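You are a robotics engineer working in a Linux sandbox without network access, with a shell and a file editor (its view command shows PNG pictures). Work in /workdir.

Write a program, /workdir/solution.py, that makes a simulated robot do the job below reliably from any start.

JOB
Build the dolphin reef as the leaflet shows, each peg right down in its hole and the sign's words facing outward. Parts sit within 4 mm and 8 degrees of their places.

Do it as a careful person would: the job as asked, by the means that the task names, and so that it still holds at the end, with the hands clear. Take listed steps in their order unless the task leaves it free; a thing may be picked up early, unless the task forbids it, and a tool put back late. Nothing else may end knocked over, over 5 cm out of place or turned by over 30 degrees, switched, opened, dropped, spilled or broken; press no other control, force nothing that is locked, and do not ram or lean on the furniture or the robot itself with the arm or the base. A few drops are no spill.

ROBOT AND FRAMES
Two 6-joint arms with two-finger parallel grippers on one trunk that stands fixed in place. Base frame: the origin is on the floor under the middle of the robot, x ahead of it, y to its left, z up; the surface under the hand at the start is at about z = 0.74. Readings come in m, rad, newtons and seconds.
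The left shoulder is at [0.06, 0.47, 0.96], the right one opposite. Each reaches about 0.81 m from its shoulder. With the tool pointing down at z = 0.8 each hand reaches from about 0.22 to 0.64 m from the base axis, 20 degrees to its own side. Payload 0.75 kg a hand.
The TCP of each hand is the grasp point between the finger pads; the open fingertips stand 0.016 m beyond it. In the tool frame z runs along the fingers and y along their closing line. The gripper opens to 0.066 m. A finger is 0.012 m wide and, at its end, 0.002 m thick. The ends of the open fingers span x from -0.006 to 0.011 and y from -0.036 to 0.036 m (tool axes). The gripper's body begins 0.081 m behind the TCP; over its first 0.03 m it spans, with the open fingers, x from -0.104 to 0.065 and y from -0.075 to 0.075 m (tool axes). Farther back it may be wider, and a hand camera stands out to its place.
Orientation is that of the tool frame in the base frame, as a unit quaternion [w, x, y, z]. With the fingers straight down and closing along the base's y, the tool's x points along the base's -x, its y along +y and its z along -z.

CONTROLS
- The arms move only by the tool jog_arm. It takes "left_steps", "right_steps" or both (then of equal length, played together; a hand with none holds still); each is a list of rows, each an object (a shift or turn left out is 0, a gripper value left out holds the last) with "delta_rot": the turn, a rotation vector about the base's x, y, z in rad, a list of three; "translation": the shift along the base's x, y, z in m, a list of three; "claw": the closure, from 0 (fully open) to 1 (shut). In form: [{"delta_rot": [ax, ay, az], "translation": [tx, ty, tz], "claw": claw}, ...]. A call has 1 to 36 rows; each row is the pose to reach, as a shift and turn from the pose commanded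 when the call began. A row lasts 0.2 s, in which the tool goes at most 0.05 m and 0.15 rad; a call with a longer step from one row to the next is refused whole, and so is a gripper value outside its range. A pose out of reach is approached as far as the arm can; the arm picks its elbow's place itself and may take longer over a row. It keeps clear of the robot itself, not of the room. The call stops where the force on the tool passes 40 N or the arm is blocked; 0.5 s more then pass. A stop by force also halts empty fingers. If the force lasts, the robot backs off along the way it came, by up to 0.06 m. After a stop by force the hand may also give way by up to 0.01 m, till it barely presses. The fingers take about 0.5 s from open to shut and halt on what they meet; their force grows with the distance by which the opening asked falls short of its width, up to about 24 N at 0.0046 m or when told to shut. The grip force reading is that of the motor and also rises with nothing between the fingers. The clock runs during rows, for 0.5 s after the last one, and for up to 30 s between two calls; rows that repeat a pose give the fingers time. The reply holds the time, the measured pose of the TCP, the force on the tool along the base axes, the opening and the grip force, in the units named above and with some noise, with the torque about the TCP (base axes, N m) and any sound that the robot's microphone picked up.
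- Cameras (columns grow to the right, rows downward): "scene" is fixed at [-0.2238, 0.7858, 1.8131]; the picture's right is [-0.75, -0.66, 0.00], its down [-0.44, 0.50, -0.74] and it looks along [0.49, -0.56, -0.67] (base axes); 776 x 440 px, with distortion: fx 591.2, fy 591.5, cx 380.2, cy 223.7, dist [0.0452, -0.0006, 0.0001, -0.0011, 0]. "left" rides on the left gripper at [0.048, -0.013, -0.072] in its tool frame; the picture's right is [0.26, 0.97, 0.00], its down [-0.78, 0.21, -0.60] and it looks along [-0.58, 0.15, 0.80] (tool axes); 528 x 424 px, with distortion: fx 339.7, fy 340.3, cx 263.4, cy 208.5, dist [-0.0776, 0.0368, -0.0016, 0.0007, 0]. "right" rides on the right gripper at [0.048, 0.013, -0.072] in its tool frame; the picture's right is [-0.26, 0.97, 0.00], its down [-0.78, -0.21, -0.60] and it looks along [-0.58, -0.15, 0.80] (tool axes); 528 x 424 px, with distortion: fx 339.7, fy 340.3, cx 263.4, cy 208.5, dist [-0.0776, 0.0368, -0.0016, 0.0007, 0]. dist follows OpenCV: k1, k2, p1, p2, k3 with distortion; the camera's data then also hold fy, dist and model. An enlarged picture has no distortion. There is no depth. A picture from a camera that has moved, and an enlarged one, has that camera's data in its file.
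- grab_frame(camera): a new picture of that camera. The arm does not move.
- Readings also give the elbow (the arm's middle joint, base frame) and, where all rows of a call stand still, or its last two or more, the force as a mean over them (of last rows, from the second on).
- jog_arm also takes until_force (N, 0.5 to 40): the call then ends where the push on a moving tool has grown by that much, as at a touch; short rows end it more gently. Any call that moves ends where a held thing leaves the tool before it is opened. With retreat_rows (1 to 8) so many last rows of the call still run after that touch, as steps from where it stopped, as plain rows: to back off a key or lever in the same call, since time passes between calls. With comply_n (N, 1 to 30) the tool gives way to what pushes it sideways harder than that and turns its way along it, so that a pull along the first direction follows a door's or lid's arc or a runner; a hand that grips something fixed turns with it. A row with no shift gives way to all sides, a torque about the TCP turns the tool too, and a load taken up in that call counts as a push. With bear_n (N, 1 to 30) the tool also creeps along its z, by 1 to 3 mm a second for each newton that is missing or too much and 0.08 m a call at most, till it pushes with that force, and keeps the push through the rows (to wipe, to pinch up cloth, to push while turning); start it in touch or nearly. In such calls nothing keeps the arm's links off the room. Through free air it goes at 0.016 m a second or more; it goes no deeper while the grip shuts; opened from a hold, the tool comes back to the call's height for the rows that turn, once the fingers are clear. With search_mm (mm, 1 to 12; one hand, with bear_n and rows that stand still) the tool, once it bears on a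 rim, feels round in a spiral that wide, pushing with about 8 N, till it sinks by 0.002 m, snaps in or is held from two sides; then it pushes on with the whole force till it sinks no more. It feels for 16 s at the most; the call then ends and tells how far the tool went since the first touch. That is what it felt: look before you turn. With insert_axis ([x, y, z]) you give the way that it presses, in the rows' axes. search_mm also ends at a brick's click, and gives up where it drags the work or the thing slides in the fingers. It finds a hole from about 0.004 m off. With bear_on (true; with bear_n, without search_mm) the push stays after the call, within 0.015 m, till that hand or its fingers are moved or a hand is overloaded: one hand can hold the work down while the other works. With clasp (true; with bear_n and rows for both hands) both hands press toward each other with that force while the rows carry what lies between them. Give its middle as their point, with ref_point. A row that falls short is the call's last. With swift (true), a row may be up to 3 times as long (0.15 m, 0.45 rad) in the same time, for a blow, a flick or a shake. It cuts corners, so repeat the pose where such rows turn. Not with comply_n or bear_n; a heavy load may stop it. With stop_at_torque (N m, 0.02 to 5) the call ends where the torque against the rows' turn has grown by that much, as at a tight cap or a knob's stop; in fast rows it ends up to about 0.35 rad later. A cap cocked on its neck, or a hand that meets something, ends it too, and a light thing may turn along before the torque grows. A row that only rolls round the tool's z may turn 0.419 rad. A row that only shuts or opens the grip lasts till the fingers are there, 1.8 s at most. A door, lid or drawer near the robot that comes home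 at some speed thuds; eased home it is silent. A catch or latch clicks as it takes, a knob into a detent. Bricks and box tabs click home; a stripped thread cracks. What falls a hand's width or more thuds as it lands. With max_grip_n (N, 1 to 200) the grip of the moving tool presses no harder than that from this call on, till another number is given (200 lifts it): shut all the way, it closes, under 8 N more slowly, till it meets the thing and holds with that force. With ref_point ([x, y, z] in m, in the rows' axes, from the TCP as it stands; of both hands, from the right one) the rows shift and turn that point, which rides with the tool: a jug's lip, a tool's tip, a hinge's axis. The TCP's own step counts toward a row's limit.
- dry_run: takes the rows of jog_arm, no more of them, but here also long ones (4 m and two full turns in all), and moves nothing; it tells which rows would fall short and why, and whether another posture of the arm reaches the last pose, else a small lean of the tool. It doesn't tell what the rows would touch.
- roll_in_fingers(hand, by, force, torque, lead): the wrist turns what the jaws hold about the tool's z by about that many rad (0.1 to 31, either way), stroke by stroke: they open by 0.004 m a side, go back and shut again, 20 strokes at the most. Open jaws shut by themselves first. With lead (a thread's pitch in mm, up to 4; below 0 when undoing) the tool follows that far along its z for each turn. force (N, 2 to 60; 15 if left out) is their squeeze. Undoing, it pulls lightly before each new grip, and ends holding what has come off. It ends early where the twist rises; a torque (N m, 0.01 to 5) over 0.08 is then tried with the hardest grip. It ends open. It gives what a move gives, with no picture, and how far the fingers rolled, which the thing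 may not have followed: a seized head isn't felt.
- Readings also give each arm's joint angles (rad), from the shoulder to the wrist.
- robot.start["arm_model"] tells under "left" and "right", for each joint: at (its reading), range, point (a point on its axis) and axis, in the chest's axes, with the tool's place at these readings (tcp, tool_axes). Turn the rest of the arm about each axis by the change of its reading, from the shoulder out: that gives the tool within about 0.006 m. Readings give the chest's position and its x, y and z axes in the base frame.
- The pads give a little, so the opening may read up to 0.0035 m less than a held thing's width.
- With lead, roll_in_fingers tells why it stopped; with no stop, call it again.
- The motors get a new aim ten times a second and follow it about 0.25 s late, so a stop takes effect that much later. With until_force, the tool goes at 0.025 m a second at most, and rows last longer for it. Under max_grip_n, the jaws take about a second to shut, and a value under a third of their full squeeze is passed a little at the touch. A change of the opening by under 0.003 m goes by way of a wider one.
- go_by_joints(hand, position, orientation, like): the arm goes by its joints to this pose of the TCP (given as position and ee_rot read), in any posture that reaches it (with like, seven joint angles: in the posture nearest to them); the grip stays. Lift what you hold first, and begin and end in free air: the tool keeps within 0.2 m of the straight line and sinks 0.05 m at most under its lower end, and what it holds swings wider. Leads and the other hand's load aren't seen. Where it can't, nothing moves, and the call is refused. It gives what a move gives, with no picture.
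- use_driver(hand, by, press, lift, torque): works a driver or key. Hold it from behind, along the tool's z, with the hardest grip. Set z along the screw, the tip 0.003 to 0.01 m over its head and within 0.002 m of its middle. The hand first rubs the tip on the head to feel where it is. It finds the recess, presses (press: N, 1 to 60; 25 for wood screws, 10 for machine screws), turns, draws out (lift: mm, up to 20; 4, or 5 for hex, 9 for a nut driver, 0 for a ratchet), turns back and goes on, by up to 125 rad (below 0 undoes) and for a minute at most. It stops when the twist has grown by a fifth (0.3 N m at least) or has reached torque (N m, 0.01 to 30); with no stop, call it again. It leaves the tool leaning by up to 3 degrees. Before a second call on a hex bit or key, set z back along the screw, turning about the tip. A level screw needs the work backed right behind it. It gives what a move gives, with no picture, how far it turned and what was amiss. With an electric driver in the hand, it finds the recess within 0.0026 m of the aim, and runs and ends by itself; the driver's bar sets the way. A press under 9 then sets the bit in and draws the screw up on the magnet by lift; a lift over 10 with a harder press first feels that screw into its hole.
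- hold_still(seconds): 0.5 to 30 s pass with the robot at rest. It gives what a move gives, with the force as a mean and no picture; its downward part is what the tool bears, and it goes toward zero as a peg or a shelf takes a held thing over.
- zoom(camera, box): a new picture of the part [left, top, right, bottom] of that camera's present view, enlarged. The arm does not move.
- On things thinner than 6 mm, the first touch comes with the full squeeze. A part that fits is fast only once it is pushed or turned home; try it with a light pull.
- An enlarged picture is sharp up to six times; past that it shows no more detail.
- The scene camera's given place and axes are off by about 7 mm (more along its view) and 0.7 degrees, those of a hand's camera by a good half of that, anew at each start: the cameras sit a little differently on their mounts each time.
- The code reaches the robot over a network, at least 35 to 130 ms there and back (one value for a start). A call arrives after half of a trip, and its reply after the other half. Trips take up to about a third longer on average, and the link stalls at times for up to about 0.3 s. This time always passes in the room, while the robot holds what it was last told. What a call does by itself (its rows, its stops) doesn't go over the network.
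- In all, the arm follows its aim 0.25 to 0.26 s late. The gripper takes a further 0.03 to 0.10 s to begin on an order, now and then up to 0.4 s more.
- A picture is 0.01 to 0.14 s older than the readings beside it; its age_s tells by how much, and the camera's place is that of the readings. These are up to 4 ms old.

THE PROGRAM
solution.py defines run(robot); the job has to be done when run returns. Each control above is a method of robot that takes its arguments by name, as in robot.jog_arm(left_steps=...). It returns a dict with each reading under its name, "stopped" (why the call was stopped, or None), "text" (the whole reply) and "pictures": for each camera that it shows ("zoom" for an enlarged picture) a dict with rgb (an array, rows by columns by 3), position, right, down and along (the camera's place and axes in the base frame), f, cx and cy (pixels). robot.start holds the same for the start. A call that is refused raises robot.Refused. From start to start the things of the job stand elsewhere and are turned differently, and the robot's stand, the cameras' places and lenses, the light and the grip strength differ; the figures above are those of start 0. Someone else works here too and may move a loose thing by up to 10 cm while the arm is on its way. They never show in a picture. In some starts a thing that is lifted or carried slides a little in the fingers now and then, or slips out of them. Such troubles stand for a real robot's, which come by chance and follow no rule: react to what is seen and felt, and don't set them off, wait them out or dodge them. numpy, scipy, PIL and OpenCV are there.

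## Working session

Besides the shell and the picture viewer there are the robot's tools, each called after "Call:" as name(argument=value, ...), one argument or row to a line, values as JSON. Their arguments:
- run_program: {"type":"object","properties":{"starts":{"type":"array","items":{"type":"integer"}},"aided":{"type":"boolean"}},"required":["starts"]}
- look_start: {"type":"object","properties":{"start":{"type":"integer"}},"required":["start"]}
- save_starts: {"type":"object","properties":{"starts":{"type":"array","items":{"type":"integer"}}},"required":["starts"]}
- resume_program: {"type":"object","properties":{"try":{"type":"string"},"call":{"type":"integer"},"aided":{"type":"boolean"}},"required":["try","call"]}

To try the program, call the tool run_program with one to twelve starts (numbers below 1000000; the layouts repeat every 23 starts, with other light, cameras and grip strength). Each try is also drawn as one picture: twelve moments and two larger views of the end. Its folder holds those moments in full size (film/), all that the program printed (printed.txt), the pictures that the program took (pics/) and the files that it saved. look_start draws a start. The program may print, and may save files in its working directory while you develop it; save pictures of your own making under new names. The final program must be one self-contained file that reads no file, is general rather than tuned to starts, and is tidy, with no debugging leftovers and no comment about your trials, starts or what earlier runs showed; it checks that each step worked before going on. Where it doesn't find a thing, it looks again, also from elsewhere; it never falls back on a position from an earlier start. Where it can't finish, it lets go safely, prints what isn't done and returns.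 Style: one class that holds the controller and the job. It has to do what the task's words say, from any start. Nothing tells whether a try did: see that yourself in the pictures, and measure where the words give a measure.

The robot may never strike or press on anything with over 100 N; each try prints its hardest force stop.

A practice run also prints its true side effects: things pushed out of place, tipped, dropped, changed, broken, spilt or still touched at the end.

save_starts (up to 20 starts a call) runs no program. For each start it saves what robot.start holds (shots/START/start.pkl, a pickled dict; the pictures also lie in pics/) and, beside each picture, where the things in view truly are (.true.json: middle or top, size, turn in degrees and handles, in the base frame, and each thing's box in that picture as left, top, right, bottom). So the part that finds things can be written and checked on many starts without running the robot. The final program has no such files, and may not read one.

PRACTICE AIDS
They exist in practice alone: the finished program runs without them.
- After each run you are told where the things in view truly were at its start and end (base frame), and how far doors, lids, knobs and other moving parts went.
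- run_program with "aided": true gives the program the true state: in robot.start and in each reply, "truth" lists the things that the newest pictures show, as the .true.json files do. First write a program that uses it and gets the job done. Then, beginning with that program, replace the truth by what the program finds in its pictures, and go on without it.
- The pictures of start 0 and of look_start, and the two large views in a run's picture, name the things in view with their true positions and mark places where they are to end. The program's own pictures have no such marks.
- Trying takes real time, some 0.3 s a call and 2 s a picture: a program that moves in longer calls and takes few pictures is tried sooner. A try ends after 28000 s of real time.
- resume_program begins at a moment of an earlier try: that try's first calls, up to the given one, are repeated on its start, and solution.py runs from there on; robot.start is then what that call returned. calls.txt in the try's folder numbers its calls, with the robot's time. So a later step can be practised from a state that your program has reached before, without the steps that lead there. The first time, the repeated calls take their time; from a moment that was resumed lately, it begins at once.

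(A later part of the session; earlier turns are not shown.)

Call:
run_program(
  starts=[182,164,161,166,172,179,180,176],
)

```text
start 182: the program ran to its end; ended at 856 s after 489 calls; force stops 0; side effects: none; picture: runs/021_start182/film.png
truly, at the start (base frame, m): orange coral middle [0.448, 0.278, 0.779], turned -87.0 degrees; pink coral middle [0.453, 0.178, 0.774], turned -87.0 degrees; green seaweed middle [0.547, 0.401, 0.781], turned 157.0 degrees; tall wave middle [0.695, 0.307, 0.809], turned 73.0 degrees; medium wave middle [0.271, 0.065, 0.792], turned 17.0 degrees; short wave middle [0.689, 0.144, 0.76], turned 94.0 degrees; pegged turtle middle [0.33, -0.08, 0.759], turned 19.0 degrees; title sign middle [0.474, -0.336, 0.766], turned -89.0 degrees; large leaping dolphin middle [0.65, -0.379, 0.804], turned -89.0 degrees; medium leaping dolphin middle [0.564, -0.332, 0.802], turned -89.0 degrees; small leaping dolphin middle [0.567, -0.461, 0.798], turned -89.0 degrees; drying board middle [0.536, 0.232, 0.75], turned -87.0 degrees; reef base middle [0.548, -0.058, 0.761], turned -90.0 degrees
truly, at the end (base frame, m): orange coral middle [0.611, -0.043, 0.801], turned -90.0 degrees; pink coral middle [0.537, -0.173, 0.796], turned -91.0 degrees; green seaweed middle [0.541, 0.075, 0.81], turned 90.0 degrees; tall wave middle [0.604, -0.123, 0.838], turned -91.0 degrees; medium wave middle [0.577, 0.02, 0.822], turned -90.0 degrees; short wave middle [0.537, -0.085, 0.804], turned -90.0 degrees; pegged turtle middle [0.499, 0.005, 0.788], turned -90.0 degrees; title sign middle [0.479, -0.095, 0.788], turned -90.0 degrees; large leaping dolphin middle [0.604, -0.113, 0.923], turned -91.0 degrees; medium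 leaping dolphin middle [0.577, 0.028, 0.888], turned -90.0 degrees; small leaping dolphin middle [0.538, -0.078, 0.85], turned -91.0 degrees; hammer snout middle [0.459, 0.484, 0.747], turned -84.0 degrees; side fin middle [0.459, 0.567, 0.748], turned -90.0 degrees; hinge pin middle [0.578, 0.494, 0.761], turned -90.0 degrees; drying board middle [0.562, -0.39, 0.764], turned -89.0 degrees; side fin middle [0.464, 0.652, 0.748], turned -90.0 degrees
The dolphin reef is built.
sea 2 l p1 51s | pincor 8 lr p3 126s | oracor 11 lr p1 74s | showav 12 lr p1 91s | medwav 5 r p1 49s | talwav 10 lr p1 92s | sig 0 r p1 53s | tur 2 r p1 71s | smadol 1 r p1 44s | meddol 4 r p1 48s | lardol 3 r p1 48s
real 1005 s, cpu 120 s

start 164: the program ran to its end; ended at 949 s after 508 calls; force stops 0; side effects: none; picture: runs/021_start164/film.png
truly, at the start (base frame, m): orange coral middle [0.434, 0.335, 0.779], turned -89.0 degrees; pink coral middle [0.435, 0.235, 0.774], turned -89.0 degrees; green seaweed middle [0.582, 0.457, 0.781], turned 136.0 degrees; tall wave middle [0.628, 0.481, 0.78], turned 91.0 degrees; medium wave middle [0.669, 0.191, 0.792], turned 0.0 degrees; short wave middle [0.689, 0.298, 0.775], turned 122.0 degrees; pegged turtle middle [0.717, -0.271, 0.759], turned -108.0 degrees; title sign middle [0.437, -0.316, 0.766], turned -81.0 degrees; large leaping dolphin middle [0.617, -0.337, 0.804], turned -81.0 degrees; medium leaping dolphin middle [0.526, -0.3, 0.802], turned -81.0 degrees; small leaping dolphin middle [0.545, -0.429, 0.798], turned -81.0 degrees; drying board middle [0.519, 0.286, 0.75], turned -89.0 degrees; reef base middle [0.548, -0.008, 0.761], turned -90.0 degrees; drying board middle [0.53, -0.36, 0.764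], turned -81.0 degrees
truly, at the end (base frame, m): orange coral middle [0.611, 0.007, 0.801], turned 90.0 degrees; pink coral middle [0.537, -0.123, 0.796], turned -90.0 degrees; green seaweed middle [0.541, 0.125, 0.81], turned 90.0 degrees; tall wave middle [0.604, -0.073, 0.838], turned -90.0 degrees; medium wave middle [0.577, 0.07, 0.822], turned -90.0 degrees; short wave middle [0.537, -0.035, 0.804], turned -90.0 degrees; pegged turtle middle [0.499, 0.055, 0.788], turned -90.0 degrees; title sign middle [0.479, -0.045, 0.788], turned -90.0 degrees; large leaping dolphin middle [0.604, -0.063, 0.923], turned -91.0 degrees; medium leaping dolphin middle [0.578, 0.078, 0.888], turned -92.0 degrees; small leaping dolphin middle [0.537, -0.028, 0.85], turned -89.0 degrees; hammer snout middle [0.459, 0.534, 0.747], turned -84.0 degrees; side fin middle [0.459, 0.617, 0.748], turned -90.0 degrees; drying board middle [0.531, -0.359, 0.764], turned -81.0 degrees; hinge pin middle [0.578, 0.544, 0.761], turned -90.0 degrees; hinge pin middle [0.578, 0.588, 0.761], turned -90.0 degrees
The dolphin reef is built.
sea 1 l p1 52s | pincor 8 lr p1 87s | oracor 7 l p2 58s | showav 12 lr p1 109s | medwav 4 l p1 63s | talwav 9 lr p1 107s | sig 0 r p1 60s | tur 16 rl p1 88s | smadol 4 r p1 57s | meddol 5 r p1 51s | lardol 4 r p1 57s
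real 1107 s, cpu 141 s

start 161: the program ran to its end; ended at 879 s after 495 calls; force stops 0; side effects: none; picture: runs/021_start161/film.png
truly, at the start (base frame, m): orange coral middle [0.449, 0.286, 0.779], turned -87.0 degrees; pink coral middle [0.454, 0.186, 0.774], turned -87.0 degrees; green seaweed middle [0.354, 0.392, 0.781], turned 110.0 degrees; tall wave middle [0.549, 0.425, 0.763], turned -5.0 degrees; medium wave middle [0.684, 0.184, 0.792], turned -84.0 degrees; short wave middle [0.687, 0.404, 0.749], turned -50.0 degrees; pegged turtle middle [0.308, -0.12, 0.759], turned -140.0 degrees; title sign middle [0.401, -0.336, 0.766], turned -96.0 degrees; large leaping dolphin middle [0.57, -0.403, 0.804], turned -96.0 degrees; medium leaping dolphin middle [0.49, -0.344, 0.802], turned -96.0 degrees; small leaping dolphin middle [0.476, -0.473, 0.798], turned -96.0 degrees; reef base middle [0.548, -0.058, 0.761], turned -90.0 degrees; drying board middle [0.479, -0.403, 0.764], turned -96.0 degrees; drying board middle [0.537, 0.241, 0.75], turned -87.0 degrees
truly, at the end (base frame, m): orange coral middle [0.611, -0.043, 0.801], turned -90.0 degrees; pink coral middle [0.537, -0.173, 0.796], turned 90.0 degrees; green seaweed middle [0.541, 0.075, 0.81], turned -89.0 degrees; tall wave middle [0.604, -0.123, 0.838], turned -90.0 degrees; medium wave middle [0.577, 0.02, 0.822], turned -90.0 degrees; short wave middle [0.537, -0.085, 0.804], turned -90.0 degrees; pegged turtle middle [0.499, 0.006, 0.788], turned -86.0 degrees; title sign middle [0.479, -0.095, 0.788], turned -90.0 degrees; large leaping dolphin middle [0.605, -0.112, 0.923], turned -91.0 degrees; medium leaping dolphin middle [0.577, 0.029,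 0.888], turned -91.0 degrees; small leaping dolphin middle [0.537, -0.078, 0.85], turned -90.0 degrees; hammer snout middle [0.459, 0.484, 0.747], turned -84.0 degrees; drying board middle [0.48, -0.403, 0.764], turned -97.0 degrees; side fin middle [0.459, 0.567, 0.748], turned -90.0 degrees; hinge pin middle [0.579, 0.495, 0.761], turned -80.0 degrees; hinge pin middle [0.578, 0.538, 0.761], turned -90.0 degrees
The dolphin reef is built.
sea 1 l p1 61s | pincor 8 lr p2 95s | oracor 11 lr p3 94s | showav 9 lr p1 95s | medwav 4 l p1 40s | talwav 9 lr p1 108s | sig 1 r p1 48s | tur 4 l p3 101s | smadol 1 r p1 49s | meddol 5 r p1 51s | lardol 1 r p2 60s
real 1069 s, cpu 130 s

start 166: the program ran to its end; ended at 904 s after 492 calls; force stops 0; side effects: none; picture: runs/021_start166/film.png
truly, at the start (base frame, m): orange coral middle [0.463, 0.294, 0.779], turned -93.0 degrees; pink coral middle [0.459, 0.194, 0.774], turned -93.0 degrees; green seaweed middle [0.365, 0.345, 0.781], turned -145.0 degrees; tall wave middle [0.56, 0.434, 0.78], turned 95.0 degrees; medium wave middle [0.302, 0.261, 0.792], turned 116.0 degrees; short wave middle [0.666, 0.393, 0.749], turned -13.0 degrees; pegged turtle middle [0.299, -0.449, 0.759], turned 98.0 degrees; title sign middle [0.414, -0.303, 0.766], turned -92.0 degrees; large leaping dolphin middle [0.588, -0.356, 0.804], turned -92.0 degrees; medium leaping dolphin middle [0.504, -0.304, 0.802], turned -92.0 degrees; small leaping dolphin middle [0.5, -0.433, 0.798], turned -92.0 degrees; reef base middle [0.548, -0.058, 0.761], turned -90.0 degrees; drying board middle [0.546, 0.241, 0.75], turned -93.0 degrees; drying board middle [0.497, -0.364, 0.764], turned -92.0 degrees
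truly, at the end (base frame, m): orange coral middle [0.611, -0.043, 0.801], turned 90.0 degrees; pink coral middle [0.537, -0.173, 0.796], turned -90.0 degrees; green seaweed middle [0.541, 0.075, 0.81], turned -90.0 degrees; tall wave middle [0.604, -0.123, 0.838], turned -90.0 degrees; medium wave middle [0.577, 0.02, 0.822], turned -90.0 degrees; short wave middle [0.537, -0.085, 0.804], turned -90.0 degrees; pegged turtle middle [0.499, 0.006, 0.788], turned -90.0 degrees; title sign middle [0.479, -0.095, 0.788], turned -90.0 degrees; large leaping dolphin middle [0.605, -0.112, 0.923], turned -91.0 degrees; medium leaping dolphin middle [0.577, 0.029, 0.888], turned -90.0 degrees; small leaping dolphin middle [0.537, -0.078, 0.85], turned -91.0 degrees; hammer snout middle [0.459, 0.484, 0.747], turned -84.0 degrees; side fin middle [0.459, 0.567, 0.748], turned -90.0 degrees; drying board middle [0.499, -0.363, 0.764], turned -92.0 degrees; hinge pin middle [0.578, 0.494, 0.761], turned -154.0 degrees; hinge pin middle [0.578, 0.538, 0.761], turned -90.0 degrees
The dolphin reef is built.
sea 1 l p1 56s | pincor 9 lr p1 82s | oracor 11 lr p1 73s | showav 11 lr p1 99s | medwav 4 l p1 87s | talwav 8 lr p1 104s | sig 1 r p1 54s | tur 3 r p1 81s | smadol 1 r p1 42s | meddol 5 r p3 72s | lardol 0 r p1 54s
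real 1110 s, cpu 147 s

start 172: the program ran to its end; ended at 922 s after 522 calls; force stops 0; side effects: none; picture: runs/021_start172/film.png
truly, at the start (base frame, m): orange coral middle [0.399, 0.281, 0.779], turned -89.0 degrees; pink coral middle [0.401, 0.181, 0.774], turned -89.0 degrees; green seaweed middle [0.371, 0.069, 0.781], turned 89.0 degrees; tall wave middle [0.485, 0.405, 0.809], turned 83.0 degrees; medium wave middle [0.661, 0.241, 0.749], turned 105.0 degrees; short wave middle [0.737, 0.278, 0.775], turned -56.0 degrees; pegged turtle middle [0.354, -0.509, 0.757], turned -2.0 degrees; title sign middle [0.379, -0.32, 0.766], turned -91.0 degrees; large leaping dolphin middle [0.553, -0.371, 0.804], turned -91.0 degrees; medium leaping dolphin middle [0.469, -0.319, 0.802], turned -91.0 degrees; small leaping dolphin middle [0.467, -0.449, 0.798], turned -91.0 degrees; drying board middle [0.463, -0.379, 0.764], turned -91.0 degrees; reef base middle [0.548, -0.058, 0.761], turned -90.0 degrees; drying board middle [0.485, 0.233, 0.75], turned -89.0 degrees
truly, at the end (base frame, m): orange coral middle [0.611, -0.043, 0.801], turned 90.0 degrees; pink coral middle [0.537, -0.173, 0.796], turned -90.0 degrees; green seaweed middle [0.541, 0.075, 0.81], turned 90.0 degrees; tall wave middle [0.604, -0.123, 0.838], turned -90.0 degrees; medium wave middle [0.577, 0.02, 0.822], turned -90.0 degrees; short wave middle [0.537, -0.085, 0.804], turned -90.0 degrees; pegged turtle middle [0.499, 0.006, 0.788], turned -90.0 degrees; title sign middle [0.479, -0.095, 0.788], turned -90.0 degrees; large leaping dolphin middle [0.604, -0.112, 0.923], turned -90.0 degrees; medium leaping dolphin middle [0.577, 0.028, 0.888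], turned -90.0 degrees; small leaping dolphin middle [0.537, -0.078, 0.85], turned -90.0 degrees; drying board middle [0.46, -0.366, 0.764], turned -93.0 degrees; hammer snout middle [0.459, 0.485, 0.747], turned -84.0 degrees; side fin middle [0.459, 0.567, 0.748], turned -90.0 degrees; side fin middle [0.464, 0.652, 0.748], turned -90.0 degrees; peg block middle [0.604, 0.56, 0.753], turned -90.0 degrees
[476] Trouble: the large dolphin is not where it was expected.
The dolphin reef is built.
sea 1 l p2 70s | pincor 6 r p1 61s | oracor 11 lr p1 67s | showav 11 lr p1 85s | medwav 14 lr p1 106s | talwav 8 lr p1 101s | sig 1 r p1 48s | tur 3 r p1 79s | smadol 1 r p1 44s | meddol 5 r p3 72s | lardol 0 r p0 14s | lardol 2 r p1 54s
real 1125 s, cpu 159 s

start 179: the program ran to its end; ended at 893 s after 514 calls; force stops 0; side effects: none; picture: runs/021_start179/film.png
truly, at the start (base frame, m): orange coral middle [0.439, 0.28, 0.779], turned -85.0 degrees; pink coral middle [0.448, 0.18, 0.774], turned -85.0 degrees; green seaweed middle [0.686, 0.169, 0.781], turned -155.0 degrees; tall wave middle [0.728, 0.293, 0.749], turned -74.0 degrees; medium wave middle [0.434, 0.403, 0.792], turned 111.0 degrees; short wave middle [0.639, 0.41, 0.775], turned 73.0 degrees; pegged turtle middle [0.458, -0.566, 0.759], turned 131.0 degrees; title sign middle [0.501, -0.324, 0.766], turned -85.0 degrees; large leaping dolphin middle [0.68, -0.355, 0.804], turned -85.0 degrees; medium leaping dolphin middle [0.591, -0.314, 0.802], turned -85.0 degrees; small leaping dolphin middle [0.603, -0.443, 0.798], turned -85.0 degrees; side fin middle [0.464, 0.652, 0.748], turned -90.0 degrees; side fin middle [0.459, 0.567, 0.748], turned -90.0 degrees; hinge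 pin middle [0.578, 0.626, 0.761], turned -90.0 degrees; shark head middle [0.554, 0.768, 0.761], turned -90.0 degrees; hammer snout middle [0.459, 0.484, 0.747], turned -84.0 degrees
truly, at the end (base frame, m): orange coral middle [0.611, -0.043, 0.801], turned 90.0 degrees; pink coral middle [0.537, -0.173, 0.796], turned -90.0 degrees; tall wave middle [0.604, -0.123, 0.838], turned -89.0 degrees; medium wave middle [0.577, 0.02, 0.822], turned -91.0 degrees; short wave middle [0.537, -0.085, 0.804], turned -90.0 degrees; pegged turtle middle [0.499, 0.006, 0.788], turned -90.0 degrees; title sign middle [0.479, -0.095, 0.788], turned -90.0 degrees; large leaping dolphin middle [0.604, -0.113, 0.923], turned -90.0 degrees; medium leaping dolphin middle [0.577, 0.028, 0.888], turned -91.0 degrees; small leaping dolphin middle [0.537, -0.078, 0.85], turned -91.0 degrees; hammer snout middle [0.459, 0.484, 0.747], turned -84.0 degrees; side fin middle [0.459, 0.567, 0.748], turned -90.0 degrees; hinge pin middle [0.578, 0.494, 0.761], turned -90.0 degrees; hinge pin middle [0.578, 0.538, 0.761], turned -90.0 degrees; hinge pin middle [0.578, 0.582, 0.761], turned -90.0 degrees; side fin middle [0.464, 0.652, 0.748], turned -90.0 degrees
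[244] Trouble: the short wave is not right down in its hole.
The dolphin reef is built.
sea 5 l p1 57s | pincor 8 lr p1 84s | oracor 11 lr p1 81s | showav 9 lr p2 89s | medwav 5 l p2 68s | talwav 10 lr p1 96s | sig 0 r p1 50s | tur 2 r p1 77s | smadol 1 r p1 45s | meddol 4 r p1 50s | lardol 3 r p1 49s
real 1068 s, cpu 141 s

start 180: the program ran to its end; ended at 814 s after 445 calls; force stops 0; side effects: none; picture: runs/021_start180/film.png
truly, at the start (base frame, m): orange coral middle [0.432, 0.341, 0.779], turned -89.0 degrees; pink coral middle [0.434, 0.241, 0.774], turned -89.0 degrees; green seaweed middle [0.718, 0.281, 0.781], turned -124.0 degrees; tall wave middle [0.36, 0.316, 0.809], turned 106.0 degrees; medium wave middle [0.726, 0.317, 0.749], turned 62.0 degrees; short wave middle [0.401, -0.102, 0.775], turned 43.0 degrees; pegged turtle middle [0.285, -0.229, 0.759], turned -72.0 degrees; title sign middle [0.501, -0.251, 0.766], turned -108.0 degrees; large leaping dolphin middle [0.653, -0.351, 0.804], turned -108.0 degrees; medium leaping dolphin middle [0.587, -0.277, 0.802], turned -108.0 degrees; small leaping dolphin middle [0.547, -0.401, 0.798], turned -108.0 degrees; reef base middle [0.548, -0.008, 0.761], turned -90.0 degrees; drying board middle [0.564, -0.333, 0.764], turned -108.0 degrees; drying board middle [0.518, 0.294, 0.75], turned -89.0 degrees
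truly, at the end (base frame, m): orange coral middle [0.611, 0.007, 0.801], turned 89.0 degrees; pink coral middle [0.537, -0.122, 0.796], turned 90.0 degrees; green seaweed middle [0.541, 0.125, 0.81], turned -90.0 degrees; tall wave middle [0.604, -0.073, 0.838], turned -90.0 degrees; medium wave middle [0.577, 0.07, 0.822], turned -90.0 degrees; short wave middle [0.537, -0.035, 0.804], turned -90.0 degrees; pegged turtle middle [0.499, 0.056, 0.788], turned -90.0 degrees; title sign middle [0.479, -0.045, 0.788], turned -90.0 degrees; large leaping dolphin middle [0.605, -0.063, 0.923], turned -90.0 degrees; medium leaping dolphin middle [0.577, 0.079, 0.888], turned -90.0 degrees; small leaping dolphin middle [0.537, -0.028, 0.85], turned -91.0 degrees; hammer snout middle [0.459, 0.535, 0.747], turned -84.0 degrees; side fin middle [0.459, 0.617, 0.748], turned -90.0 degrees; hinge pin middle [0.578, 0.544, 0.761], turned -90.0 degrees; drying board middle [0.567, -0.333, 0.764], turned -108.0 degrees; hinge pin middle [0.578, 0.588, 0.761], turned -90.0 degrees
The dolphin reef is built.
sea 4 l p1 65s | pincor 8 lr p1 93s | oracor 6 l p1 55s | showav 2 r p1 58s | medwav 17 lrl p2 138s | talwav 9 lr p1 92s | sig 1 r p1 54s | tur 3 r p1 61s | smadol 1 r p1 42s | meddol 6 r p1 49s | lardol 3 r p1 46s
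real 961 s, cpu 119 s

start 176: the program ran to its end; ended at 2293 s after 1211 calls; force stops 0; side effects: none; picture: runs/021_start176/film.png
truly, at the start (base frame, m): orange coral middle [0.447, 0.304, 0.779], turned -88.0 degrees; pink coral middle [0.451, 0.204, 0.774], turned -88.0 degrees; green seaweed middle [0.563, 0.134, 0.781], turned -162.0 degrees; tall wave middle [0.316, 0.215, 0.762], turned 173.0 degrees; medium wave middle [0.607, 0.422, 0.792], turned -171.0 degrees; short wave middle [0.294, 0.034, 0.775], turned -26.0 degrees; pegged turtle middle [0.388, -0.046, 0.759], turned -81.0 degrees; title sign middle [0.41, -0.3, 0.766], turned -117.0 degrees; large leaping dolphin middle [0.544, -0.423, 0.804], turned -117.0 degrees; medium leaping dolphin middle [0.491, -0.34, 0.802], turned -117.0 degrees; small leaping dolphin middle [0.431, -0.455, 0.798], turned -117.0 degrees; drying board middle [0.534, 0.257, 0.75], turned -88.0 degrees; reef base middle [0.548, -0.058, 0.761], turned -90.0 degrees; drying board middle [0.459, -0.391, 0.764], turned -117.0 degrees; leaflet middle [0.784, -0.016, 0.873], turned -88.0 degrees; hammer snout middle [0.459, 0.485, 0.747], turned -84.0 degrees
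truly, at the end (base frame, m): orange coral middle [0.612, -0.042, 0.801], turned 90.0 degrees; pink coral middle [0.538, -0.173, 0.796], turned -90.0 degrees; green seaweed middle [0.541, 0.075, 0.81], turned 90.0 degrees; tall wave middle [0.611, -0.115, 0.844], turned -89.0 degrees; medium wave middle [0.577, 0.02, 0.822], turned -90.0 degrees; short wave middle [0.537, -0.085, 0.804], turned -90.0 degrees; pegged turtle middle [0.499, 0.006, 0.788], turned -90.0 degrees; title sign middle [0.48, -0.095, 0.788], turned -90.0 degrees; large leaping dolphin middle [0.331, -0.102, 0.845], turned 155.0 degrees; medium leaping dolphin middle [0.577, 0.029, 0.888], turned -90.0 degrees; small leaping dolphin middle [0.537, -0.079, 0.85], turned -89.0 degrees; hammer snout middle [0.459, 0.485, 0.747], turned -84.0 degrees; side fin middle [0.459, 0.567, 0.748], turned -90.0 degrees; hinge pin middle [0.578, 0.494, 0.761], turned -90.0 degrees; hinge pin middle [0.578, 0.538, 0.761], turned -90.0 degrees; hinge pin middle [0.578, 0.582, 0.761], turned -90.0 degrees
[537] Trouble: the right arm was stopped: stopped in row 18 (right hand): the held thing left the tool; the commanded pose is now the measured one.
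[618] Trouble: cannot find the dolphin board.
[716] Trouble: cannot find the dolphin board.
[777] Trouble: cannot find the dolphin board.
[838] Trouble: cannot find the dolphin board.
[899] Trouble: cannot find the dolphin board.
[960] Trouble: cannot find the dolphin board.
[1021] Trouble: cannot find the dolphin board.
[1082] Trouble: cannot find the dolphin board.
[1143] Trouble: cannot find the dolphin board.
[1204] Trouble: cannot find the dolphin board.
Not done: large dolphin.
sea 2 l p1 59s | pincor 8 lr p2 100s | oracor 11 lr p1 75s | showav 1 r p3 103s | medwav 4 l p1 74s | talwav 8 lr p8 197s | sig 1 r p2 69s | tur 1 r p2 69s | smadol 1 r p1 45s | meddol 7 r p0 38s | meddol 5 l p1 68s
real 2483 s, cpu 536 s
```

```bash
cd /workdir && ls runs/021_start176 && cat runs/021_start176/printed.txt | tail -40 && wc -l src/*.py
```

```text
calls.txt
dev.txt
film
film.png
log.pkl
pics
printed.txt
snaps.pkl
solution.py
[537] Trouble: the right arm was stopped: stopped in row 18 (right hand): the held thing left the tool; the commanded pose is now the measured one.
[618] Trouble: cannot find the dolphin board.
[716] Trouble: cannot find the dolphin board.
[777] Trouble: cannot find the dolphin board.
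[838] Trouble: cannot find the dolphin board.
[899] Trouble: cannot find the dolphin board.
[960] Trouble: cannot find the dolphin board.
[1021] Trouble: cannot find the dolphin board.
[1082] Trouble: cannot find the dolphin board.
[1143] Trouble: cannot find the dolphin board.
[1204] Trouble: cannot find the dolphin board.
Not done: large dolphin.
sea 2 l p1 59s | pincor 8 lr p2 100s | oracor 11 lr p1 75s | showav 1 r p3 103s | medwav 4 l p1 74s | talwav 8 lr p8 197s | sig 1 r p2 69s | tur 1 r p2 69s | smadol 1 r p1 45s | meddol 7 r p0 38s | meddol 5 l p1 68s
real 2483 s, cpu 536 s
   342 src/a_geom.py
    93 src/b_kit.py
   200 src/c_vision.py
   258 src/d_arms.py
   233 src/e_belief.py
   117 src/f_motion.py
   184 src/g_plan.py
   255 src/h_find.py
   336 src/i_job.py
     4 src/z_run.py
  2022 total
```

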